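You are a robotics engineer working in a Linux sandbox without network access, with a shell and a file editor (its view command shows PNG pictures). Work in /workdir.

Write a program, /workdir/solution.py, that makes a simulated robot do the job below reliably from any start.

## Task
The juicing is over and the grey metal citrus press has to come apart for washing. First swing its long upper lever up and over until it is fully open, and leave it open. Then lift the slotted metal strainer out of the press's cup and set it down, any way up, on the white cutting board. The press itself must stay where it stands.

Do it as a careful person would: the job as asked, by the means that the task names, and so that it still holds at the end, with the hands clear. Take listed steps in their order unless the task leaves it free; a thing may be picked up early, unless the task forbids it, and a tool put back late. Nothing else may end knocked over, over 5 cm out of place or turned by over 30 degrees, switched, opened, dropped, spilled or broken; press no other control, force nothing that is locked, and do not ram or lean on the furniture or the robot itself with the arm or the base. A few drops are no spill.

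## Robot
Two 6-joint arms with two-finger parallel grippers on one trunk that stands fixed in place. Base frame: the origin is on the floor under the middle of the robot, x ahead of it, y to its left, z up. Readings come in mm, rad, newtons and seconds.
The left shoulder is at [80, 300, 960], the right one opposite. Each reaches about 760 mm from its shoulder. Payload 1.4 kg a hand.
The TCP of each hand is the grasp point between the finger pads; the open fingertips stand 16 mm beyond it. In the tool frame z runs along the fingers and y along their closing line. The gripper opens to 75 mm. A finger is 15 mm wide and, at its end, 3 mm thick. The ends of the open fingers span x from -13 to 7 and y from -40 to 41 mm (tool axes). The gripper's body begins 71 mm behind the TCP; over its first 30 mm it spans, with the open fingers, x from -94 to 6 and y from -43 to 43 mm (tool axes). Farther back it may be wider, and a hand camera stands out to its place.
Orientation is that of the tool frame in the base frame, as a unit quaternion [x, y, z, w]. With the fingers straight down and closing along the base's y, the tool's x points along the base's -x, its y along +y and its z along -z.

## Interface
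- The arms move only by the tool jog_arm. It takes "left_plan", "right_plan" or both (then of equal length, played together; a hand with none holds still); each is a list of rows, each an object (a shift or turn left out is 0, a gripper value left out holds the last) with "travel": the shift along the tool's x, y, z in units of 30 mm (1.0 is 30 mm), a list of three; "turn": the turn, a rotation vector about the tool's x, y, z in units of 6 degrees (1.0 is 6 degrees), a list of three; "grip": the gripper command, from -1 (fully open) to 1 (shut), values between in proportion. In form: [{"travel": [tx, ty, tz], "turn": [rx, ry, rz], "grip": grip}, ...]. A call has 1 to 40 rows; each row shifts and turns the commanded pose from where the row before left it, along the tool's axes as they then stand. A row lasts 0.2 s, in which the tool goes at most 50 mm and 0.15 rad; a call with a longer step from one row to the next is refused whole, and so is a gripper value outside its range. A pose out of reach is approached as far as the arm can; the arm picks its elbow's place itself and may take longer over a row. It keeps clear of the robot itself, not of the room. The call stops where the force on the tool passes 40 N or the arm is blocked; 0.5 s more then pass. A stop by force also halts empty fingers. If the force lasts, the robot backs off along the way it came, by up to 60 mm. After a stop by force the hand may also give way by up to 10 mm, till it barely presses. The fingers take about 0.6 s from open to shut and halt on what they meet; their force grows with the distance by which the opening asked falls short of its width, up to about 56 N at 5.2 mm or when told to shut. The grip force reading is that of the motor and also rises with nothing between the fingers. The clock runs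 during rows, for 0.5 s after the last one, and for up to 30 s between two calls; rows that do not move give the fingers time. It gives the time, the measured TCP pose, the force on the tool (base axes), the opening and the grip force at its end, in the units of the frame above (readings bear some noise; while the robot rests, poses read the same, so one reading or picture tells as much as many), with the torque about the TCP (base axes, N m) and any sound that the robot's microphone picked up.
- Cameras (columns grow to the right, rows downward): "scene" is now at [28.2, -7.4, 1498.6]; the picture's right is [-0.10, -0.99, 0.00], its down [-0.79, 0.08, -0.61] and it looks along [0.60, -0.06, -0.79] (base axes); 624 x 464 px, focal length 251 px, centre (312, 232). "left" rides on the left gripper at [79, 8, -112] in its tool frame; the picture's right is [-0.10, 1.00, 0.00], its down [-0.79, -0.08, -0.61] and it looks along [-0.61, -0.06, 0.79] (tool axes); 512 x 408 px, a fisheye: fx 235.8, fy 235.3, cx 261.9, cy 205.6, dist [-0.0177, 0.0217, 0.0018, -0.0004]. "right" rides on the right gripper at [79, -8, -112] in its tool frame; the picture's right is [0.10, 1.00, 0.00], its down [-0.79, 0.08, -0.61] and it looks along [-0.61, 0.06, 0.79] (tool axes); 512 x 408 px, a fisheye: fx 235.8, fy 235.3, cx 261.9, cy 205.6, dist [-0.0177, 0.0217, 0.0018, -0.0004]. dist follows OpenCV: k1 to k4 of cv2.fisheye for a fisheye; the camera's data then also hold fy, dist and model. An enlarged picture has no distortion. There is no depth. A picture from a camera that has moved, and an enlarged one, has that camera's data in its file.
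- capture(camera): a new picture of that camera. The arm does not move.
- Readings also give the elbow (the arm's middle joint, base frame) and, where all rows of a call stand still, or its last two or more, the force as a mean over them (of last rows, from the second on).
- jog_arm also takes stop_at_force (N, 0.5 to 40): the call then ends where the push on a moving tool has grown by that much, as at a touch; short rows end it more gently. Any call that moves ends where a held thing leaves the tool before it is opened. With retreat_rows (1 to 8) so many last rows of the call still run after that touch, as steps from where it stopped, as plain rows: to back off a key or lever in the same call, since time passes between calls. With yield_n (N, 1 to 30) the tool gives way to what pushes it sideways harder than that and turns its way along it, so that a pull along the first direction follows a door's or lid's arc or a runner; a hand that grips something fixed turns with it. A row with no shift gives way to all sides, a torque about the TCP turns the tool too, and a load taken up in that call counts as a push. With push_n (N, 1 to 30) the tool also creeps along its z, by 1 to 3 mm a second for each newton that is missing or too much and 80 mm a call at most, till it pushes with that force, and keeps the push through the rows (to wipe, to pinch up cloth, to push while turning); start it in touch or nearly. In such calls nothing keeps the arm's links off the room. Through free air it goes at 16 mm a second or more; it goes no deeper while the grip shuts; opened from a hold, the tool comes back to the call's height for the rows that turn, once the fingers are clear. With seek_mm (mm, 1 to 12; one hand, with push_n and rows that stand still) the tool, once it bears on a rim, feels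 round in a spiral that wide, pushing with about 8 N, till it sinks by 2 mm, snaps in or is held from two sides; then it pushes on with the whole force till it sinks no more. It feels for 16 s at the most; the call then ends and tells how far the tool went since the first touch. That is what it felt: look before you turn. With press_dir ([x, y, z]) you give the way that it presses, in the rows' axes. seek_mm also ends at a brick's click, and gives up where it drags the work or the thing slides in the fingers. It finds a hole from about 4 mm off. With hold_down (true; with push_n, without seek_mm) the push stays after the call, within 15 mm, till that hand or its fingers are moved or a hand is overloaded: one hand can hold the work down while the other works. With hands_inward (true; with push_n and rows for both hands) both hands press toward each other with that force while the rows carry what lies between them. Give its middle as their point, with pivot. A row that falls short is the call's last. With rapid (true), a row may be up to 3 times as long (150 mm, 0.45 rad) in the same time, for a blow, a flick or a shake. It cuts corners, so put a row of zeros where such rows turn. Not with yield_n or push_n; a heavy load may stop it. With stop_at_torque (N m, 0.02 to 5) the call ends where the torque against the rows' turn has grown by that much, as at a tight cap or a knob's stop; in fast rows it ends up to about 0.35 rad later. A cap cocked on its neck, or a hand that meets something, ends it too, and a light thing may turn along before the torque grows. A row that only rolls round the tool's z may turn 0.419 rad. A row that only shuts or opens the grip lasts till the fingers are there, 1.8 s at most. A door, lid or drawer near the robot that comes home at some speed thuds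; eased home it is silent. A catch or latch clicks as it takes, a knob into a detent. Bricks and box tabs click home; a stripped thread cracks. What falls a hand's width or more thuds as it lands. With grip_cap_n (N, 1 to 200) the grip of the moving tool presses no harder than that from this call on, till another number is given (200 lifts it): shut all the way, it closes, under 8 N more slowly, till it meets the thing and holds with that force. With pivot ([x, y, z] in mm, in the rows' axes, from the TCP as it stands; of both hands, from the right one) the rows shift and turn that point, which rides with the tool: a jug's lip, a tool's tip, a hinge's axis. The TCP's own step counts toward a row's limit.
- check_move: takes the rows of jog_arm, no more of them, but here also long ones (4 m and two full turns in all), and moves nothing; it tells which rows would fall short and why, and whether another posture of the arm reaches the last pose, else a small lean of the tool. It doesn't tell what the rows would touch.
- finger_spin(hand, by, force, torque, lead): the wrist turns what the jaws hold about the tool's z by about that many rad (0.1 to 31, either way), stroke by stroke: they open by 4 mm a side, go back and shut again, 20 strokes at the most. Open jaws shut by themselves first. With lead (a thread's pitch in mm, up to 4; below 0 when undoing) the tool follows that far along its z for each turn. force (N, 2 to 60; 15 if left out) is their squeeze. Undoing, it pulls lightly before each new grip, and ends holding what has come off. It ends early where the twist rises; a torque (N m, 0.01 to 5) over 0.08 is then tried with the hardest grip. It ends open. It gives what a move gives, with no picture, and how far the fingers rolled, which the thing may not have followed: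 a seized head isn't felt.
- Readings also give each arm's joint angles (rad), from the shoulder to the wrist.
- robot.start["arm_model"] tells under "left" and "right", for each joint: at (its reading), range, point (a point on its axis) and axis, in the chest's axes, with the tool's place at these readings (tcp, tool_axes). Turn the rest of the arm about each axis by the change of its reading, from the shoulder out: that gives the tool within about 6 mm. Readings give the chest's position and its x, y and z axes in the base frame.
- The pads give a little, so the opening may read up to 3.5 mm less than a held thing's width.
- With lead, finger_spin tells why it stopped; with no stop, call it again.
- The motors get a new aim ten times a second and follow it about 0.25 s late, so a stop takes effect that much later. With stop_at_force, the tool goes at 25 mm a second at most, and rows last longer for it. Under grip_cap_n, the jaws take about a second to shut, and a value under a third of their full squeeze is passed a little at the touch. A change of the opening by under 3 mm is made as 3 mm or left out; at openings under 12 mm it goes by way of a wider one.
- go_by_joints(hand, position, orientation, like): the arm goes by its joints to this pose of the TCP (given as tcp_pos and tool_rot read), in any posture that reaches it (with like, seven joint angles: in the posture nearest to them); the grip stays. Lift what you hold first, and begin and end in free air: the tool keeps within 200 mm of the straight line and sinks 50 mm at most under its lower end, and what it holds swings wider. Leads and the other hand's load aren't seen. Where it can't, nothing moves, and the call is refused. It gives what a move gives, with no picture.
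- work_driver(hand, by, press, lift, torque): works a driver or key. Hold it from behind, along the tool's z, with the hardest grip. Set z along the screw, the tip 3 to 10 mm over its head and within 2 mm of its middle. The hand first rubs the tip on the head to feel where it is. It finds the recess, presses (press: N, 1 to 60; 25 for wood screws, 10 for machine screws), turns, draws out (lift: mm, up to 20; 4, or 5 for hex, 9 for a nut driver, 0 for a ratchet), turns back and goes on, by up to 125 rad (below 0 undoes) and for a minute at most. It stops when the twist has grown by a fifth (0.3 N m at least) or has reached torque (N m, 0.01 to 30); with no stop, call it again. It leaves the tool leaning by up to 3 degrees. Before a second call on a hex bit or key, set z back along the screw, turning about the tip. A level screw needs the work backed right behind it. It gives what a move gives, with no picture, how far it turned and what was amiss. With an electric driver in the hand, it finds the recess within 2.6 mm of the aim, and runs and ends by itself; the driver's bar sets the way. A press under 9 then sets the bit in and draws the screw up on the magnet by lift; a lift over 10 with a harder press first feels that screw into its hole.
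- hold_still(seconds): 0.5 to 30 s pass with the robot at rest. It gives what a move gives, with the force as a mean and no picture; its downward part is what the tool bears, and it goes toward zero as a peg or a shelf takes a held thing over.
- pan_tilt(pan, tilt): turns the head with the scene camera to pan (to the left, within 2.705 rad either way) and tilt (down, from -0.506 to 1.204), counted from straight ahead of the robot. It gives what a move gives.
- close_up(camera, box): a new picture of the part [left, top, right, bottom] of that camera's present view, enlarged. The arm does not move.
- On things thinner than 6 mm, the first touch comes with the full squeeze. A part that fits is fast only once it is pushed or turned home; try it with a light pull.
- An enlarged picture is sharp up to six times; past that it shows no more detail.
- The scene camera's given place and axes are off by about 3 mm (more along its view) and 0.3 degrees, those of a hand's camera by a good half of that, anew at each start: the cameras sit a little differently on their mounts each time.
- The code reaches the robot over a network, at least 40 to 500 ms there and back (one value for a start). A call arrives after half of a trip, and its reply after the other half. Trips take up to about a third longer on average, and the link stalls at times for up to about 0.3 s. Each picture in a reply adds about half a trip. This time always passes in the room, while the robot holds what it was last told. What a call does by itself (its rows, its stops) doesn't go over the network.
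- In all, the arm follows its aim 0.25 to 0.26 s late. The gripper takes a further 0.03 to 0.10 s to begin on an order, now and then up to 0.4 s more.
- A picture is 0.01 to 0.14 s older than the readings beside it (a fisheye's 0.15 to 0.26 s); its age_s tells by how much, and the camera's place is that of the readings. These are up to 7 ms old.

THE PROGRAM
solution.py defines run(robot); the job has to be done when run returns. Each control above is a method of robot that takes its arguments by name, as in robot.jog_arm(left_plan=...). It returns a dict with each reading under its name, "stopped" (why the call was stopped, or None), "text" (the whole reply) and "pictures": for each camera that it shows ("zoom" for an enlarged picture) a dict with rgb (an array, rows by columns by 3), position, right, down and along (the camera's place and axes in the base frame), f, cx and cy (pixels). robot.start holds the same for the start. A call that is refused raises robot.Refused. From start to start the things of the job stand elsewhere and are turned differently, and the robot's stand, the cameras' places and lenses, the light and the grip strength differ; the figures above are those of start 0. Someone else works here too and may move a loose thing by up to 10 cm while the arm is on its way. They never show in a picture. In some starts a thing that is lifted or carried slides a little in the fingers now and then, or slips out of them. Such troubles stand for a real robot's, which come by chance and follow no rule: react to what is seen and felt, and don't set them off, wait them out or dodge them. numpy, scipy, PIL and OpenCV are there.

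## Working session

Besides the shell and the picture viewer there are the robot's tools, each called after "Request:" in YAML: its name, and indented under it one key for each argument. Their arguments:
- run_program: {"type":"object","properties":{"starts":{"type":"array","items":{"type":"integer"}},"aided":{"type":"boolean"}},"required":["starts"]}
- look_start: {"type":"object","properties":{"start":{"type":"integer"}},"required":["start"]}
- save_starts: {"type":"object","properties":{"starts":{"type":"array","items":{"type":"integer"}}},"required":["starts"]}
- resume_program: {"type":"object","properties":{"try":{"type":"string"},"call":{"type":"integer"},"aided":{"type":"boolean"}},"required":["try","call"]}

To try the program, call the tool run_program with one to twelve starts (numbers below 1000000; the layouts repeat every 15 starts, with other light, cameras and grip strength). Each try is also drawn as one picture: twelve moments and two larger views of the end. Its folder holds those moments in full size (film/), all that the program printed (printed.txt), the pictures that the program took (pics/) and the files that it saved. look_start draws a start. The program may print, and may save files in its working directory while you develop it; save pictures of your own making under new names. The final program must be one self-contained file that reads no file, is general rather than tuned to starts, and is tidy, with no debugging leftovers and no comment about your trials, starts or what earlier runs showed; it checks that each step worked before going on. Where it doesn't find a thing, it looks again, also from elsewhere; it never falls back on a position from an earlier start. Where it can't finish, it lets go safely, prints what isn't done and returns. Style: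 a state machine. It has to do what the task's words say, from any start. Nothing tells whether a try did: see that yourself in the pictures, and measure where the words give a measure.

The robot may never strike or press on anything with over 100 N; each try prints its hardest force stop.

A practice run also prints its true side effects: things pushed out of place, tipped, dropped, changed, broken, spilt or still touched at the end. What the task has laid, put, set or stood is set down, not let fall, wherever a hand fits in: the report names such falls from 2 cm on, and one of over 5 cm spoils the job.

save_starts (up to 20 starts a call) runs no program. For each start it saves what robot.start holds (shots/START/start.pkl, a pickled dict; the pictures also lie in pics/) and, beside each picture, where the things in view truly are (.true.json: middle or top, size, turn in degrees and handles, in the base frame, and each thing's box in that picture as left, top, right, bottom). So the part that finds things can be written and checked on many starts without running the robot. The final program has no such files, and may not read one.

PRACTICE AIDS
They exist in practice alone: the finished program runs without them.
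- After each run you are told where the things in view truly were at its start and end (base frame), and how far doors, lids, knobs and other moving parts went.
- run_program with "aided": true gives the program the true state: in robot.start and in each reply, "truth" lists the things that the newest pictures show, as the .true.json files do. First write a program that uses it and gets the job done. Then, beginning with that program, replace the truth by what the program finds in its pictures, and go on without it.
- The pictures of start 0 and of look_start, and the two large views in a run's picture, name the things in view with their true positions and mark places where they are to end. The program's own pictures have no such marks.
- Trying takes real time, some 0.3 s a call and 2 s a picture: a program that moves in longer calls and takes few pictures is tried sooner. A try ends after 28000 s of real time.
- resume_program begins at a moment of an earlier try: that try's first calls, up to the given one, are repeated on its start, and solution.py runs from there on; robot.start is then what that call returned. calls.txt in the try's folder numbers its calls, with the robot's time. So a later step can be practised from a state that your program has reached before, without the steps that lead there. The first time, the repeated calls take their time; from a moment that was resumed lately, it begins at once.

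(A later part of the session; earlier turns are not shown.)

View /tmp/m.png

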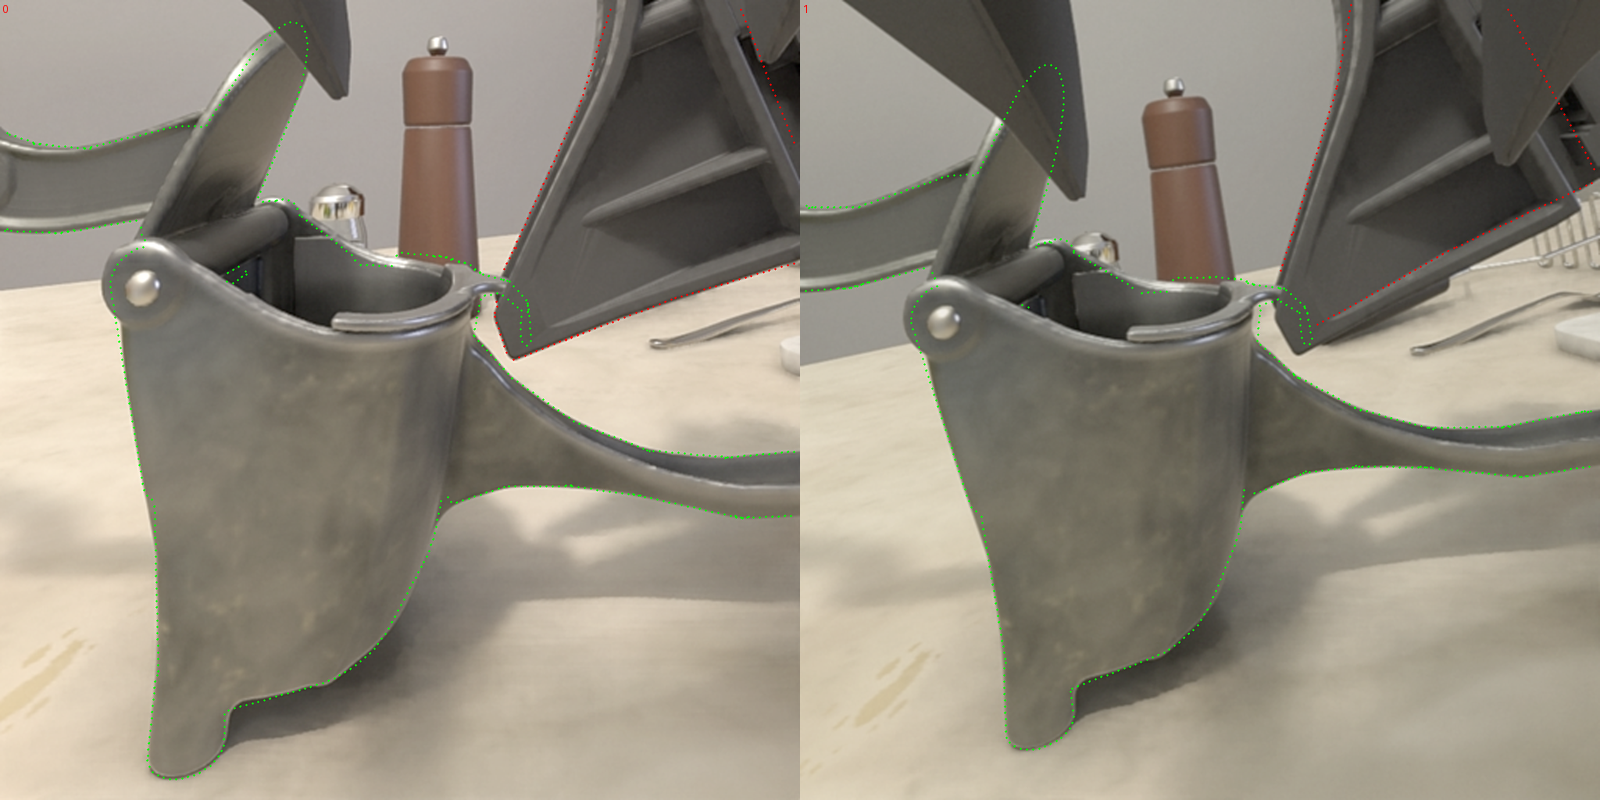

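```bash
cd /workdir/dev; ls; wc -l c_*.py t_*.py d_log.py; cat build.sh; cat c_job.py
```

```text
an1.py
an2.py
an3.py
ba0.py
build.sh
c_arm.py
c_find.py
c_geom.py
c_job.py
c_press.py
c_vision.py
cams0.pkl
core.py
d_log.py
e2.py
e3.py
e4.py
e5.py
e6.py
e7.py
f1.pkl
f1.py
full.py
k1.py
kin.py
lg.sh
lib.py
m1.pkl
m1.py
m2.log
m2.pkl
m2.py
mfit.py
mk.sh
mont.py
ov.py
ov2.py
rect.py
resume.py
s0.py
s1.pkl
s1.py
s2.pkl
s2.py
t1.py
t2.py
t_press.py
t_rest.py
tables.py
x_bot.py
xa.py
xb.py
  197 c_arm.py
  129 c_find.py
   98 c_geom.py
  221 c_job.py
   29 c_press.py
  184 c_vision.py
   34 t_press.py
   20 t_rest.py
   60 d_log.py
  972 total
#!/bin/bash
cd /workdir/dev; ./mk.sh
cat core.py c_job.py > full.py
if [ "$1" = final ]; then cp full.py ../solution.py; else cat full.py d_log.py > ../solution.py; fi
python -m py_compile ../solution.py


# ---------------------------------------------------------------- the job

PARKED = {"left": pointing((300, 380, 1075), 15, 62), "right": pointing((250, -490, 1060), -45, 70)}
HEAD_POSES = [(-0.2, 0.82), (0.2, 0.9), (-0.6, 0.8)]
OPEN_ENOUGH = FULL_SWING - 3.5
FINGERTIP = 16
HOOK_GRIP = np.array([71.3, 0.0, 72.0])
WATCHING = pointing((72, -220, 120), 90, 28) @ shift(-79, -8, 112)
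AROUND_CUP = [(0, 45, 100), (0, -45, 100), (10, 40, 0), (10, -40, 0), (15, 0, 150), (120, 0, 30)]
AROUND_HANDLES = [(0, 45, 100), (0, -45, 100), (10, -40, 0), (65, 0, 125), (190, 45, 0), (190, -45, 0),
                  (190, 0, 80)]
AROUND_PROFILE = list(product((-15, 125), (0,), (5, 135)))
AROUND_STRAINER = list(product((10, 70), (-48, 48), (10, 92)))


def fork(swing, back=0):
    """The pose, in the press's frame, of fingers that lie on either side of the lever's grip."""
    dip = np.interp(swing, (0, 60), (10, 0))
    level = pointing((148, 8, HINGE[2]), 90, dip) @ spin("z", 90) @ shift(0, 0, -back)
    return spin("y", 7 - swing, HINGE) @ level


def pinch(place, dip, back=0):
    """The pose, in the strainer's frame, of fingers whose tips are at this place beside the hook."""
    return pointing(place, 180, dip) @ shift(0, 0, -FINGERTIP - back)


def lowest(T, shape):
    return min(part[:, 2].min() for part in placed(T, shape))


class Job:
    """A state machine: each state is a method that gives the next one."""

    def __init__(self, robot):
        link = Link(robot)
        self.head, self.left, self.right = Head(link), Arm(link, "left"), Arm(link, "right")
        self.press, self.swing = None, 0.0
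        self.board = Board()
        self.work, self.in_hand = None, None
        self.dip = None
        self.placed = False

    def run(self, state):
        visits = Counter()
        while state:
            visits[state.__name__] += 1
            if visits[state.__name__] > 4:
                break
            try:
                state = state()
            except Setback as setback:
                print(f"{state.__name__}: {setback}")
                state = None

    def park(self, arm):
        if apart(arm.pose, PARKED[arm.side])[0] > 25:
            if arm.pose[2, 3] < COUNTER_HEIGHT + 90:
                arm.move(raised(arm.aim, COUNTER_HEIGHT + 95 - arm.pose[2, 3]))
            arm.travel(PARKED[arm.side])

    def get_ready(self):
        for arm in (self.left, self.right):
            self.park(arm)
            arm.calibrate()
        return self.survey

    def find_press(self):
        known = [] if self.press is None else [apply(self.press, PRESS_MIDDLE)]
        for pan, tilt in HEAD_POSES:
            overview = self.head.overview(pan, tilt)
            for spot in known + dark_spots(overview, COUNTER_HEIGHT + PRESS_MIDDLE[2])[:8]:
                view = self.head.close_up(spot, 165)
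                for _, guess in matches(view, BODY, PRESS_MIDDLE, spot, [shift(0, 0, COUNTER_HEIGHT)])[:1]:
                    press, swing, score = fit_press(view, guess)
                    if score > 0.52:
                        place = view.on_level(view.project(press[:3, 3]), COUNTER_HEIGHT)
                        self.press, self.swing = pose(place) @ spin("z", heading(press[:3, 0])), swing
                        return
        raise Setback("the press is nowhere to be seen")

    def survey(self):
        self.find_press()
        if self.swing < OPEN_ENOUGH:
            return self.fork_lever
        if not self.board.find(self.head.view, COUNTER_HEIGHT + BOARD_THICKNESS, True):
            raise Setback("the board is nowhere to be seen")
        return None if self.placed else self.grasp_hook

    def sight_press(self, arm, guess, around):
        """The press's pose as this hand's camera sees it, which takes out the arm's own error."""
        view = arm.look_at(apply(guess, around))
        press, score = view.fit(press_shape(self.swing) + HOOK, guess, arm.pose, (7, 7, 7, 3.5, 3.5, 3.5))
        if score < 0.42:
            raise Setback("the press is not where it was seen before")
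        return press

    def fork_lever(self):
        arm = self.left
        arm.set_gap(34)
        arm.travel(raised(self.press @ fork(self.swing, 75), 70))
        press = self.sight_press(arm, self.press, AROUND_HANDLES)
        for back in (70, 40):
            arm.home_in(press @ fork(self.swing, back), step=20)
            press = self.sight_press(arm, press, AROUND_HANDLES)
        arm.home_in(press @ fork(self.swing))
        arm.set_gap(23)
        self.work = press
        return self.swing_lever

    def swing_lever(self):
        arm, end = self.left, FULL_SWING - 1
        arm.move(*[self.work @ fork(swing) for swing in np.linspace(self.swing, end, 38)[1:]])
        arm.set_gap(55)
        arm.move(self.work @ fork(end, 50), raised(self.work @ fork(end, 100), 20), step=20)
        self.park(arm)
        return self.survey

    def sight_profile(self, press, profile):
        """Corrects the press's pose for the right hand by where the left camera sees the right fingers."""
        arm, shape = self.right, press_shape(self.swing) + RIM
        hand, fingers = profile @ inv(press) @ arm.pose, finger_parts(arm.gap, 0, 2)
        view = self.left.look_at(apply(profile, AROUND_PROFILE))
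        with view.hiding(placed(hand, finger_parts(arm.gap, 0, 3)), 15):
            profile, press_score = view.fit(shape, profile, profile @ pose(HOOK_GRIP), (2, 1, 2, 0.5, 1, 0.5))
        with view.hiding(placed(profile, shape) + placed(hand, finger_parts(arm.gap, 2, 3)), 2):
            hand, score = view.fit(fingers, hand, hand @ shift(0, 0, FINGERTIP), (4, 0.3, 4, 0.3, 1, 0.3))
        if min(score, press_score) > 0.45:
            tips = [apply(inv(P) @ H, (0, 0, FINGERTIP)) for P, H in ((press, arm.pose), (profile, hand))]
            press = press @ pose((tips[0] - tips[1]) * (1, 0, 1))
        return press, profile

    def grasp_hook(self):
        arm, self.dip = self.right, 22
        self.left.set_gap(75)
        self.left.travel(self.press @ WATCHING)
        profile = self.sight_press(self.left, self.press, AROUND_PROFILE)
        arm.set_gap(22)
        arm.travel(raised(self.press @ pinch(HOOK_GRIP, 15, 80), 55))
        press = self.sight_press(arm, self.press, AROUND_CUP)
        run_up = arm.run_up(press @ pinch(HOOK_GRIP, self.dip))
        for back in (45, 20, 7, 0, 0, 0, 0, 0):
            arm.arrive(press @ pinch(HOOK_GRIP, self.dip, back), run_up)
            press = self.sight_press(arm, press, AROUND_CUP)
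            if back < 25:
                press, profile = self.sight_profile(press, profile)
            miss = apply(inv(press) @ arm.pose, (0, 0, FINGERTIP)) - HOOK_GRIP
            if (np.abs(miss) < (1.0, 1.8, 1.8)).all():
                break
        arm.set_gap(0, 15)
        arm.set_gap(0)
        if not 5 < arm.gap < 16:
            raise Setback("the fingers missed the hook")
        self.work, self.in_hand = press, inv(arm.pose) @ press
        return self.lift_out

    def lift_out(self):
        arm = self.right
        offset = arm.aim @ inv(arm.pose)
        way = [arm.first_in_reach((offset @ self.work @ pinch(HOOK_GRIP + (out, 0, up), dip)
                                   for dip in range(self.dip, 0, -2)), "the way out of the cup")
               for out, up in ((0, 12), (1, 32), (4, 52), (9, 72), (15, 100), (45, 115))]
        arm.move(*way[:3], step=8)
        self.left.close_up(apply(self.press, AROUND_PROFILE))
        arm.move(*way[3:], step=8)
        self.sight_load()
        self.park(self.left)
        return self.carry

    def resting(self, spot, height):
        """The reachable hand pose that holds the strainer most nearly on its back, at this height."""
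        arm = self.right
        up = self.in_hand[:3, 0]
        azimuth = heading(spot - arm.shoulder)
        flat = pointing((0, 0, 0), azimuth, np.degrees(np.arctan2(-up[2], -up[0])) - 2)
        flat = pose(spot - apply(flat @ self.in_hand, (10, 0, 56))) @ flat
        heel = apply(flat @ self.in_hand, (10, 0, 24))

        def leaning(degrees):
            T = turn(flat[:3, 1] * -np.radians(degrees), heel) @ flat
            return raised(T, spot[2] + height - lowest(T @ self.in_hand, STRAINER))

        return arm.first_in_reach(map(leaning, range(0, 75, 2)), "the free spot on the board")

    def sight_load(self):
        """Renews the strainer's pose in the hand, in which it may have slid."""
        arm = self.right
        view = arm.look_at(apply(arm.pose @ self.in_hand, AROUND_STRAINER))
        tip = arm.pose @ shift(0, 0, FINGERTIP - 4)
        guesses = [tip @ spin("y", slide) @ inv(tip) @ arm.pose @ self.in_hand for slide in range(-8, 41, 8)]
        seen, score = max((view.fit(STRAINER, guess, tip, (2, 2, 2, 3, 4, 3)) for guess in guesses),
                          key=lambda f: f[1])
        if score > 0.45:
            self.in_hand = inv(arm.pose) @ seen

    def carry(self):
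        arm = self.right
        arm.travel(self.resting(self.board.free_spot(arm.shoulder), 85), step=30)
        self.board.find(self.head.look(), self.board.pose[2, 3], False)
        self.sight_load()
        return self.set_down

    def set_down(self):
        arm = self.right
        spot = self.board.free_spot(arm.shoulder)
        goal = self.resting(spot, 0)
        arm.travel(self.resting(spot, 22), step=15)
        arm.home_in(blend(self.resting(spot, 22), goal, 0.5), step=6)
        arm.home_in(raised(goal, -6), step=4)
        arm.set_gap(40)
        self.placed = True
        arm.travel(self.resting(spot, 50), step=15)
        self.park(arm)
        return self.survey


def run(robot):
    job = Job(robot)
    job.run(job.get_ready)
```

```bash
cd /workdir/dev; cat c_arm.py c_geom.py
```

```text
# ---------------------------------------------------------------- the robot

class Setback(Exception):
    """A step did not go as planned."""


class Link:
    """The robot's controls and its newest readings."""

    def __init__(self, robot):
        self.robot, self.readings = robot, dict(robot.start)

    def call(self, control, **arguments):
        try:
            reply = getattr(self.robot, control)(**arguments)
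        except self.robot.Refused as refusal:
            raise Setback(f"{control} was refused: {refusal}") from refusal
        self.readings.update(reply)
        return reply

    def close_up(self, camera, box):
        return self.call("close_up", camera=camera, box=[int(v) for v in box])["pictures"]["zoom"]


class Head:
    def __init__(self, link):
        self.link, self.view = link, None

    def overview(self, pan, tilt):
        self.link.call("pan_tilt", pan=pan, tilt=tilt)
        return self.look()

    def look(self):
        self.view = View(self.link.call("capture", camera="scene")["pictures"]["scene"])
        return self.view

    def close_up(self, place, radius):
        """An enlarged picture of what lies within about this radius of a place."""
        depth = apply(inv(self.view.pose), place)[2]
        half = np.minimum(radius * self.view.f / depth, 200) * self.view.size / self.view.size[1]
        middle = np.clip(self.view.project(place), half, self.view.size - half - 1)
        return View(self.link.close_up("scene", [*(middle - half), *(middle + half)]))


class Kinematics:
    JOINTS = [0, 1, 3, 4, 5, 6]

    def __init__(self, model, chest):
        self.zero, self.range = (np.array(model[k])[self.JOINTS] for k in ("at", "range"))
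        self.points = np.array(model["point"])[self.JOINTS] + chest
        self.axes = np.array([unit(model["axis"][j]) for j in self.JOINTS])
        axes = Rotation.from_matrix(np.array(model["tool_axes"]).T).as_matrix()
        self.tool = pose(np.array(model["tcp"]) + chest, axes)

    def forward(self, angles):
        """The tool's pose, and the point and the axis of each joint."""
        T, points, axes = np.eye(4), [], []
        for point, axis, angle in zip(self.points, self.axes, angles - self.zero):
            points.append(apply(T, point))
            axes.append(T[:3, :3] @ axis)
            T = T @ turn(axis * angle, point)
        return T @ self.tool, np.array(points), np.array(axes)

    def solve(self, goal, angles, margin=0.06):
        """Joint angles for a tool pose, well within the joints' ranges, or None."""
        low, high = self.range[:, 0] + margin + [0, 0, 0.2, 0, 0, 0], self.range[:, 1] - margin
        for _ in range(40):
            T, points, axes = self.forward(angles)
            miss = np.r_[goal[:3, 3] - T[:3, 3], 200 * rotvec(goal[:3, :3] @ T[:3, :3].T)]
            if np.linalg.norm(miss) < 0.05:
                return angles
            J = np.r_[np.cross(axes, T[:3, 3] - points).T, 200 * axes.T]
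            step = np.linalg.solve(J.T @ J + 100 * np.eye(6), J.T @ miss)
            angles = np.clip(angles + step * min(1, 0.4 / np.abs(step).max()), low, high)
        return None


class Arm:
    SLACK = np.array([14, 40, 32, 28, 20, 16]) / 1000

    def __init__(self, link, side):
        self.link, self.side = link, side
        start = link.robot.start
        self.kinematics = Kinematics(start["arm_model"][side], np.array(start["chest position"]))
        self.shoulder = self.kinematics.points[0]
        self.aim = self.pose
        self.fisheye = View(start["pictures"][side])
        self.camera = inv(self.pose) @ self.fisheye.pose
        self.mount = np.eye(4)

    @property
    def pose(self):
        readings = self.link.readings
        axes = Rotation.from_quat(readings[self.side + "_tool_rot"]).as_matrix()
        return pose(readings[self.side + "_tcp_pos"], axes)

    @property
    def gap(self):
        return self.link.readings[self.side + "_finger_gap"]

    @property
    def angles(self):
        return np.array(self.link.readings[self.side + "_joint angles"])[Kinematics.JOINTS]

    def joints_at(self, goal):
        angles = self.kinematics.solve(goal, self.angles, margin=-0.03)
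        if angles is None:
            raise Setback(f"the {self.side} arm cannot get there")
        return angles

    def reaches(self, goal):
        return self.kinematics.solve(goal, self.angles) is not None

    def first_in_reach(self, goals, what):
        goal = next(filter(self.reaches, goals), None)
        if goal is None:
            raise Setback(f"{what} is out of reach")
        return goal

    def jog(self, rows, **options):
        """Plays rows; gives why the arm did not get to their end, or None."""
        for first in range(0, len(rows), 40):
            reply = self.link.call("jog_arm", **{self.side + "_plan": rows[first:first + 40]}, **options)
            if reply["stopped"] or "out of reach" in reply["text"]:
                self.aim = self.pose
                return reply["stopped"] or "a pose was out of reach"
        return None

    def attempt(self, *goals, step=40, **options):
        """Goes straight from goal to goal in steps of at most so many mm; gives what jog gives."""
        rows = []
        for goal in goals:
            distance, angle = apart(self.aim, goal)
            count = int(max(distance / step, angle / 7.5)) + 1
            way = [blend(self.aim, goal, k / count) for k in range(count + 1)]
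            rows += [{"travel": (change[:3, 3] / 30).tolist(),
                      "turn": (np.degrees(rotvec(change[:3, :3])) / 6).tolist()}
                     for change in (inv(a) @ b for a, b in zip(way, way[1:]))]
            self.aim = goal
        return self.jog(rows + [{"travel": [0, 0, 0]}], **options)

    def move(self, *goals, **options):
        trouble = self.attempt(*goals, **options)
        if trouble:
            raise Setback(f"the {self.side} arm: {trouble}")

    def home_in(self, goal, step=10):
        """A short move that makes up for how far the soft arm rests off its command."""
        self.move(self.aim @ inv(self.pose) @ goal, step=step)

    def run_up(self, goal):
        """Joint turns that lead forward into a pose and take up each joint's friction and play."""
        turns = self.joints_at(goal) - self.joints_at(raised(goal @ shift(0, 0, -13), 3))
        return np.copysign(np.maximum(np.abs(turns), self.SLACK), turns)

    def arrive(self, goal, run_up):
        """Homes in by way of a run-up: after the same run-up the arm rests the same way off its command."""
        command = self.aim @ inv(self.pose) @ goal
        end = self.joints_at(command)
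        self.move(*[self.kinematics.forward(end - run_up * k / 5)[0] for k in range(5, 0, -1)], command, step=10)

    def travel(self, goal, step=40):
        """A long move through free air, on which all joints turn evenly."""
        start, end = self.angles, self.joints_at(goal)
        distance, angle = apart(self.pose, goal)
        count = int(max(distance / step, angle / 7.5) * 1.25) + 1
        way = [self.kinematics.forward(start + (end - start) * k / count)[0] for k in range(1, count)]
        self.move(*way, goal, step=step)

    def set_gap(self, gap, force=200):
        self.jog([{"grip": float(np.clip(1 - gap / 37.5, -1, 1))}] + [{"travel": [0, 0, 0]}] * 2, grip_cap_n=force)

    def close_up(self, points):
        """An enlarged picture of these points from the hand's camera."""
        p = apply(inv(self.pose @ self.camera), points)
        aside = np.linalg.norm(p[:, :2], axis=1, keepdims=True) + 1e-9
        pixels = self.fisheye.middle + self.fisheye.f * np.arctan2(aside, p[:, 2:]) * p[:, :2] / aside
        low = np.clip(pixels.min(0) - 15, (60, 20), (380, 300))
        high = np.clip(pixels.max(0) + 15, low + 80, (460, 390))
        return View(self.link.close_up(self.side, [*low, *high]), self.mount)

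    def look_at(self, points):
        view = self.close_up(points)
        view.hide(placed(self.pose, finger_parts(self.gap, 0, 3)))
        return view

    def calibrate(self):
        """Finds how the camera sits on its mount from where it sees the open fingers."""
        self.mount = np.eye(4)
        view = self.close_up(apply(self.pose, list(product([0], (-55, 55), (-25, 35)))))
        view.hide(placed(self.pose, finger_parts(self.gap, 2, 3)), 8)
        seen, score = view.fit(finger_parts(self.gap, 0, 2), self.pose, self.pose, (3, 3, 3, 0.1, 0.1, 0.1))
        if score > 0.5:
            self.mount = inv(view.pose) @ self.pose @ inv(seen) @ view.pose
        return score > 0.5
import cv2
import numpy as np
from scipy.spatial import ConvexHull, cKDTree
from scipy.spatial.transform import Rotation

UP = np.array([0.0, 0.0, 1.0])


# ---------------------------------------------------------------- geometry

def unit(v):
    return np.asarray(v, float) / np.linalg.norm(v)


def pose(place=(0, 0, 0), axes=np.eye(3)):
    T = np.eye(4)
    T[:3, :3], T[:3, 3] = axes, place
    return T


def shift(x, y, z):
    return pose((x, y, z))


def turn(vector, about=(0, 0, 0)):
    """The turn by a rotation vector (rad) about a point."""
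    R = cv2.Rodrigues(np.asarray(vector, float))[0]
    return pose(about - R @ about, R)


def spin(axis, degrees, about=(0, 0, 0)):
    return turn(np.radians(degrees) * np.eye(3)["xyz".index(axis)], about)


def raised(T, height):
    return shift(0, 0, height) @ T


def inv(T):
    return pose(-T[:3, :3].T @ T[:3, 3], T[:3, :3].T)


def apply(T, points):
    return np.asarray(points, float) @ T[:3, :3].T + T[:3, 3]


def rotvec(R):
    return Rotation.from_matrix(R).as_rotvec()


def heading(v):
    return float(np.degrees(np.arctan2(v[1], v[0])))


def pointing(place, azimuth, dip):
    """A tool pose with level jaws, the camera beneath, that points along azimuth and dips."""
    return pose(place) @ spin("z", azimuth) @ spin("y", 90 + dip)


def blend(A, B, share):
    R = A[:3, :3] @ turn(share * rotvec(A[:3, :3].T @ B[:3, :3]))[:3, :3]
    return pose(A[:3, 3] + share * (B[:3, 3] - A[:3, 3]), R)


def apart(A, B):
    """Distance (mm) and angle (degrees) between two poses."""
    angle = np.linalg.norm(rotvec(A[:3, :3].T @ B[:3, :3]))
    return float(np.linalg.norm(A[:3, 3] - B[:3, 3])), float(np.degrees(angle))


# ---------------------------------------------------------------- shapes
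# A shape is a list of convex parts. A part is the hull of some ellipsoids, each given as
# (x, y, z, rx, ry, rz) in mm, and everything is mirrored in the plane y = 0.

def unit_ball():
    k = np.arange(130) + 0.5
    h, phi = 1 - 2 * k / len(k), np.pi * (1 + 5 ** 0.5) * k
    t = np.linspace(0, 2 * np.pi, 40, endpoint=False)
    ring = np.c_[np.cos(t), np.sin(t), 0 * t]
    spiral = np.c_[np.sqrt(1 - h * h) * np.cos(phi), h, np.sqrt(1 - h * h) * np.sin(phi)]
    return np.vstack([spiral] + [np.roll(ring, i, axis=1) for i in range(3)])


def solid(nodes, pair=False):
    """One hull across the mirror plane or, as a pair, one on either side of it."""
    half = np.vstack([np.array(n[:3]) + unit_ball() * n[3:] for n in nodes])
    halves = [half, half * [1, -1, 1]]
    return [p[ConvexHull(p).vertices] for p in (halves if pair else [np.vstack(halves)])]


def chain(nodes, pair=False):
    return [p for i in range(len(nodes) - 1) for p in solid(nodes[i:i + 2], pair)]


def placed(T, shape):
    return [apply(T, part) for part in shape]
```

```bash
cd /workdir/dev; cat c_vision.py c_find.py c_press.py
```

```text
# ---------------------------------------------------------------- pictures

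class View:
    """A pinhole picture with its camera, and the fitting of shapes to the edges in it."""

    def __init__(self, picture, mount=np.eye(4)):
        self.rgb = np.asarray(picture["rgb"])
        self.size = np.array(self.rgb.shape[1::-1])
        self.f, self.middle = picture["f"], np.array([picture["cx"], picture["cy"]])
        axes = Rotation.from_matrix(np.c_[picture["right"], picture["down"], picture["along"]])
        self.pose = pose(picture["position"], axes.as_matrix()) @ mount
        self.hidden = np.zeros(self.rgb.shape[:2], bool)

    def project(self, points):
        p = apply(inv(self.pose), points)
        return self.middle + self.f * p[..., :2] / np.maximum(p[..., 2:], 1e-3)

    def on_level(self, pixels, height):
        """The points at this height that the pixels show."""
        flat = (np.asarray(pixels, float) - self.middle) / self.f
        rays = np.concatenate([flat, np.ones_like(flat[..., :1])], -1) @ self.pose[:3, :3].T
        eye = self.pose[:3, 3]
        return eye + rays * ((height - eye[2]) / np.minimum(rays[..., 2:], -1e-3))

    def in_front(self, shape):
        return [p for p in shape if ((p - self.pose[:3, 3]) @ self.pose[:3, 2]).min() > 15]

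    def mask(self, shape):
        mask = np.zeros(self.rgb.shape[:2], np.uint8)
        for part in self.in_front(shape):
            hull = cv2.convexHull(self.project(part).astype(np.float32))
            cv2.fillConvexPoly(mask, np.round((hull - 0.5) * 16).astype(np.int32), 1, shift=4)
        return mask > 0

    def hide(self, shape, margin=5):
        grown = cv2.dilate(self.mask(shape).astype(np.uint8), np.ones((2 * margin + 1,) * 2))
        self.hidden |= grown > 0

    @contextmanager
    def hiding(self, shape, margin):
        hidden = self.hidden.copy()
        self.hide(shape, margin)
        yield
        self.hidden = hidden

    def outline(self, shape, step):
        """Points on the shape's visible silhouette, with their outward normals in the picture."""
        points, normals = [np.zeros((0, 3))], [np.zeros((0, 2))]
        for part in self.in_front(shape):
            uv = self.project(part)
            a = cv2.convexHull(uv.astype(np.float32), returnPoints=False)[:, 0]
            b = np.roll(a, -1)
            side = uv[b] - uv[a]
            length = np.linalg.norm(side, axis=1) + 1e-9
            run = np.r_[0, np.cumsum(length)]
            at = np.arange(step / 2, min(run[-1], 5000), step)
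            i = np.searchsorted(run, at) - 1
            share = ((at - run[i]) / length[i])[:, None]
            points.append(part[a[i]] * (1 - share) + part[b[i]] * share)
            normals.append(np.c_[side[i, 1], -side[i, 0]] / length[i, None])
        points, normals = np.vstack(points), np.vstack(normals)
        uv, covered = self.project(points), self.mask(shape) | self.hidden
        keep = (uv > 3).all(1) & (uv < self.size - 3).all(1)
        for reach in (1.5, 4):
            q = np.clip(uv + normals * reach, 0, self.size - 1).astype(int)
            keep &= ~covered[q[:, 1], q[:, 0]]
        return points[keep], normals[keep]

    @cached_property
    def tone(self):
        """Brightness with a little of the warm tint that sets the counter off from metal."""
        root = np.sqrt(self.rgb.astype(np.float32) + 4)
        root /= np.percentile(root.reshape(-1, 3), 75, axis=0).astype(np.float32)
        return cv2.GaussianBlur(root @ np.float32([1, 0.5, -0.5]), (0, 0), 0.8)

    @cached_property
    def edge_distance(self):
        """For each of 16 gradient directions, every pixel's distance to such an edge."""
        gx, gy = (cv2.Sobel(self.tone, cv2.CV_32F, *d) * 500 for d in ((1, 0), (0, 1)))
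        edge = cv2.Canny(gx.astype(np.int16), gy.astype(np.int16), 48, 88, L2gradient=True) > 0
        angle = np.arctan2(gy, gx)
        masks = [edge & (np.cos(angle - k * np.pi / 8) > 0.946) for k in range(16)]
        return np.array([cv2.distanceTransform((~m).astype(np.uint8), cv2.DIST_L2, 3) for m in masks])

    def agreement(self, uv, normals, reach):
        """How well outlines (the last axes) lie on edges; a bright inside counts half."""
        k = np.round(np.arctan2(normals[..., 1], normals[..., 0]) * 8 / np.pi).astype(int)
        x, y = (np.clip(uv[..., i], 0, self.size[i] - 1).astype(int) for i in range(2))
        dark = 1 - self.edge_distance[k % 16, y, x] / reach
        bright = 1 - self.edge_distance[(k + 8) % 16, y, x] / reach
        return np.maximum(np.maximum(dark, bright / 2), 0).mean(-1)

    def edge_offsets(self, uv, normals, reach):
        """Distance along each normal to the likeliest edge, and that edge's strength."""
        s = np.arange(-reach - 1, reach + 1.01, 0.5)
        profile = 0
        for k in (-1.5, 0, 1.5):
            start = uv + k * np.c_[-normals[:, 1], normals[:, 0]] - 0.5
            q = (start[:, None] + normals[:, None] * s[:, None]).astype(np.float32)
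            profile = profile + cv2.remap(self.tone, q, None, cv2.INTER_LINEAR,
                                          borderMode=cv2.BORDER_REPLICATE) / 3
        rise, s = profile[:, 4:] - profile[:, :-4], s[2:-2]
        rise = np.maximum(rise, -rise / 2)
        i = np.clip((rise * np.exp(-(s / reach) ** 2)).argmax(1), 1, len(s) - 2)
        a, b, c = (rise[np.arange(len(i)), i + k] for k in (-1, 0, 1))
        return s[i] + np.clip((a - c) / np.minimum(a - 2 * b + c, -1e-6), -2, 2) / 4, b

    def flow(self, points, frame):
        """How far each point moves in the picture per shift along and turn about a frame's axes."""
        p = apply(inv(self.pose), points)
        axes = self.pose[:3, :3].T
        by_shift = (axes[:2] - (p[:, :2] / p[:, 2:])[..., None] * axes[2]) * (self.f / p[:, 2, None, None])
        by_turn = np.cross((points - frame[:3, 3])[:, None], by_shift)
        return np.concatenate([by_shift @ frame[:3, :3], by_turn @ frame[:3, :3]], -1)

    def score(self, shape):
        """The share of the shape's outline that lies on an edge."""
        points, normals = self.outline(shape, 4)
        if len(points) < 20:
            return 0.0
        offset, strength = self.edge_offsets(self.project(points), normals, 4)
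        return float(np.mean(np.exp(-(offset / 1.5) ** 2) * np.clip(strength / 0.04, 0, 1)))

    def fit(self, shape, guess, frame, spread):
        """The pose of a shape near a guess, and its score.

        spread tells how far the guess may be off along (mm) and about (degrees) the frame's axes.
        """
        spread = np.r_[spread[:3], np.radians(spread[3:])]

        def moved(change):
            return frame @ pose(change[:3]) @ turn(change[3:]) @ inv(frame) @ guess

        def merit(change):
            return self.score(placed(moved(change), shape)) - 0.003 * np.sum((change / spread) ** 2)

        change = np.zeros(6)
        for reaches in ((14, 10, 7, 5), (6, 4, 3, 2)):
            points, normals = self.outline(placed(moved(change), shape), 9)
            if len(points) < 12:
                return guess, 0.0
            rivals = self.search(points, normals, frame, change, spread, reaches)
            change = max((self.settle(shape, moved, frame, c, spread) for c in rivals), key=merit)
        return moved(change), self.score(placed(moved(change), shape))

    def search(self, points, normals, frame, start, spread, reaches):
        """Anneals a swarm of pose changes on the edge maps; gives the best few that differ."""
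        random = np.random.default_rng(0)
        uv, flow = self.project(points), self.flow(points, frame)
        motion = np.einsum("nij,nik->jk", flow, flow) / len(points)

        def steps(pixels, count):
            cover = np.linalg.inv(motion * 6 / pixels ** 2 + np.diag(1 / spread ** 2))
            return random.normal(size=(count, 6)) @ np.linalg.cholesky(cover).T

        swarm = start + steps(reaches[0] ** 2 / 1.5, 5000) * 1.3
        for reach in reaches:
            merit = self.agreement(uv + np.einsum("nij,kj->kni", flow, swarm - start), normals, reach)
            best = swarm[np.argsort(0.004 * ((swarm / spread) ** 2).sum(1) - merit)[:40]]
            swarm = np.vstack([best, np.repeat(best, 35, 0) + steps(0.7 * reach, 1400)])
        rivals = []
        for change in best:
            if len(rivals) < 3 and all((change - c) @ motion @ (change - c) > 12 for c in rivals):
                rivals.append(change)
        return rivals

    def settle(self, shape, moved, frame, change, spread):
        """Draws the outline onto the nearest edges by robust least squares."""
        for reach in (8, 6, 4, 3):
            points, normals = self.outline(placed(moved(change), shape), 5)
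            if len(points) < 12:
                break
            offset, strength = self.edge_offsets(self.project(points), normals, reach)
            slope = np.einsum("ni,nij->nj", normals, self.flow(points, frame))
            step = np.zeros(6)
            for _ in range(6):
                miss = (offset - slope @ step) * 3 / reach
                weight = np.clip(strength / 0.08, 0, 1) ** 2 / (1 + miss ** 2) ** 2 / 4
                step = np.linalg.solve(slope.T @ (slope * weight[:, None]) + np.diag(1 / spread ** 2),
                                       slope.T @ (weight * offset) - change / spread ** 2)
            change = change + step
        return change


# ---------------------------------------------------------------- finding things

CELL = 4
GRID = np.stack(np.meshgrid(np.arange(240.0, 900, CELL), np.arange(-760.0, 600, CELL), indexing="ij"), -1)


def from_above(view, height):
    """Maps of the level at this height: how light (log) and how bluish each cell of GRID looks."""
    pixels = view.project(np.dstack([GRID, np.full(GRID.shape[:2], height)])) - 0.5
    rgb = cv2.remap(view.rgb, pixels.astype(np.float32), None, cv2.INTER_LINEAR,
                    borderMode=cv2.BORDER_REPLICATE)
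    rgb = cv2.GaussianBlur(rgb.astype(np.float32) + 8, (0, 0), 0.8)
    return np.log(rgb.mean(-1)), np.log(rgb[..., 2] / rgb[..., 0])


def darkness(light):
    """How much darker each cell is than what lies all around it."""
    return cv2.morphologyEx(light, cv2.MORPH_BLACKHAT, np.ones((140 // CELL,) * 2))


def dark_spots(view, height):
    """The places of fist-sized dark grey things at about this height, the likeliest first."""
    light, blue = from_above(view, height)
    grey = np.abs(blue - np.median(blue[light > np.median(light)]) - 0.1) < 0.4
    weight = cv2.GaussianBlur(np.minimum(darkness(light), 1) * grey, (0, 0), 22 / CELL)
    peaks = np.argwhere((weight == cv2.dilate(weight, np.ones((15, 15)))) & (weight > 0.25))
    return [np.r_[GRID[i, j], height] for i, j in sorted(peaks, key=lambda p: -weight[tuple(p)])]


def matches(view, shape, middle, spot, stances):
    """Tries a shape in each stance and heading around a spot; gives (merit, pose), best first."""
    span = 30 * view.f / np.linalg.norm(spot - view.pose[:3, 3])
    offsets = np.stack(np.meshgrid(*[np.linspace(-span, span, 25)] * 2), -1).reshape(-1, 1, 2)
    found = []
    for stance, yaw in product(stances, range(0, 360, 6)):
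        T = spin("z", yaw) @ stance
        height = apply(T, middle)[2]
        centre = view.on_level(view.project(spot), height)
        T = pose(centre - apply(T, middle)) @ T
        points, normals = view.outline(placed(T, shape), span / 5)
        if len(points) > 12:
            merit = view.agreement(view.project(points) + offsets, normals, span / 7)
            best = view.on_level(view.project(centre) + offsets[merit.argmax(), 0], height)
            found.append((merit.max(), pose(best - centre) @ T))
    return sorted(found, key=lambda f: -f[0])


def fit_press(view, guess):
    """The press's pose, its lever's swing and their score, from a close-up of the scene."""
    def fit(swing, press):
        for spread in ((10, 10, 3, 0.3, 0.3, 4), (5, 5, 3, 0.3, 0.3, 2)):
            press, score = view.fit(press_shape(swing), press, press @ pose(PRESS_MIDDLE), spread)
        return press, swing, score

    at_stop = max((fit(swing, guess) for swing in (0, FULL_SWING)), key=lambda f: f[2])
    press, swing = at_stop[0], lever_swing(view, at_stop[0])
    return max(at_stop, fit(swing, press), key=lambda f: f[2]) if abs(swing - at_stop[1]) > 2 else at_stop


def lever_swing(view, press):
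    """How far the lever is swung open, in degrees."""
    def merit(swing, reach):
        points, normals = view.outline(placed(press, press_shape(swing)), 5)
        return view.agreement(view.project(points), normals, reach) * len(points) ** 0.3

    rough = max(np.linspace(0, FULL_SWING, 48), key=lambda swing: merit(swing, 7))
    return float(max(np.clip(rough + np.arange(-3, 3.1, 0.5), 0, FULL_SWING), key=lambda swing: merit(swing, 3)))


class Board:
    """The cutting board's pose, and the points of it that something else takes up."""

    def __init__(self):
        self.pose, self.taken = None, np.zeros((0, 2))

    def find(self, view, height, in_full_view):
        light, blue = from_above(view, height)
        match, place, yaw = self.match(blue + 0.3 * light)
        if match < 0.3:
            return False
        if self.pose is not None:
            yaw += 180 * round((heading(self.pose[:3, 0]) - yaw) / 180)
        self.pose = pose(np.r_[place, height]) @ spin("z", yaw)
        cells = (GRID - place) @ self.pose[:2, :2]
        inside = (np.abs(cells) < BOARD_SIZE / 2 - 10).all(-1)
        taken = blue < np.median(blue[inside]) - 0.5
        if in_full_view:
            self.taken = cells[inside & (taken | (darkness(light) > 0.6))]
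        else:
            self.taken = np.vstack([self.taken, cells[inside & taken]])
        return True

    @staticmethod
    def match(paleness):
        """The best score, middle and heading of a board-sized rectangle that is paler inside."""
        slope = np.dstack([cv2.Sobel(paleness, cv2.CV_32F, *d) for d in ((0, 1), (1, 0))])
        slope /= np.linalg.norm(slope, axis=-1, keepdims=True) + 0.08
        span = np.arange(-60, 61) * CELL
        cells = np.stack(np.meshgrid(span, span, indexing="ij"), -1)
        found = []
        for yaw in range(0, 180, 2):
            axes = spin("z", yaw)[:2, :2]
            beyond = np.abs(cells @ axes) - BOARD_SIZE / 2
            rim = np.exp(-(beyond / 5) ** 2) * (beyond[..., ::-1] < -12)
            inward = (-np.sign(cells @ axes) * rim) @ axes.T / rim.sum()
            score = sum(cv2.filter2D(slope[..., i], -1, inward[..., i], borderType=cv2.BORDER_CONSTANT)
                        for i in range(2))
            found.append((score.max(), GRID.reshape(-1, 2)[score.argmax()], yaw))
        return max(found, key=lambda f: f[0])

    def margin(self, points):
        """How far points lie inside the board's edge."""
        return (BOARD_SIZE / 2 - np.abs(apply(inv(self.pose), points)[..., :2])).min(-1)

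    def room(self, points):
        """How far points lie from the board's edge and from what is on it."""
        if not len(self.taken):
            return self.margin(points)
        nearest = cKDTree(self.taken).query(apply(inv(self.pose), points)[..., :2])[0]
        return np.minimum(self.margin(points), nearest)

    def free_spot(self, shoulder):
        """Of the roomiest spots, the one nearest to the arm."""
        xs, ys = (np.arange(-side / 2, side / 2, 5) for side in BOARD_SIZE)
        spots = apply(self.pose, [(x, y, 0) for x, y in product(xs, ys)])
        merit = np.minimum(self.room(spots), 85) - 0.1 * np.linalg.norm(spots - shoulder, axis=1)
        return spots[merit.argmax()]

# The press's frame lies on the counter under the hinge, x along the handles, y along the hinge.
# The strainer's frame is that of the press while it sits in the cup.
HINGE = (0, 0, 92)
FULL_SWING = 143
BODY = (solid(CUP) + solid(CHEEK, pair=True) + solid(ROLLER) + solid(LEG, pair=True)
        + chain(HANDLE) + chain(ARCH, pair=True) + solid(TOE, pair=True))
SHUT_LEVER = chain(LEVER) + placed(spin("y", 163, HINGE), solid(PLATE))
HOOK = chain(TAB)
SCOOP = (solid(SHELL[0:4], pair=True) + solid(SHELL[2:7], pair=True)
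         + solid(SHELL[3:4] + SHELL[5:13], pair=True) + solid(SHELL[10:15])
         + solid([SHELL[i] for i in (4, 6, 9, 12, 14, 15)]))
RIM = chain(FLANGE, pair=True) + HOOK
STRAINER = SCOOP + RIM + solid(PEG, pair=True)
PRESS_MIDDLE = np.array([30.0, 0.0, 72.0])
STRAINER_MIDDLE = np.array([38.0, 0.0, 54.0])
BOARD_SIZE = np.array([380.0, 260.0])
BOARD_THICKNESS = 11
COUNTER_HEIGHT = 910


def press_shape(swing):
    return BODY + placed(spin("y", -swing, HINGE), SHUT_LEVER)


def finger_parts(gap, first, last):
    """Both fingers in the tool's frame, between two of their four cross sections."""
    nodes = [(x, y + gap / 2, z, 0.5, 0.5, 0.5) for x, y, z in FINGER]
    return [p for i in range(first, last) for p in solid(nodes[4 * i:4 * i + 8], pair=True)]
```

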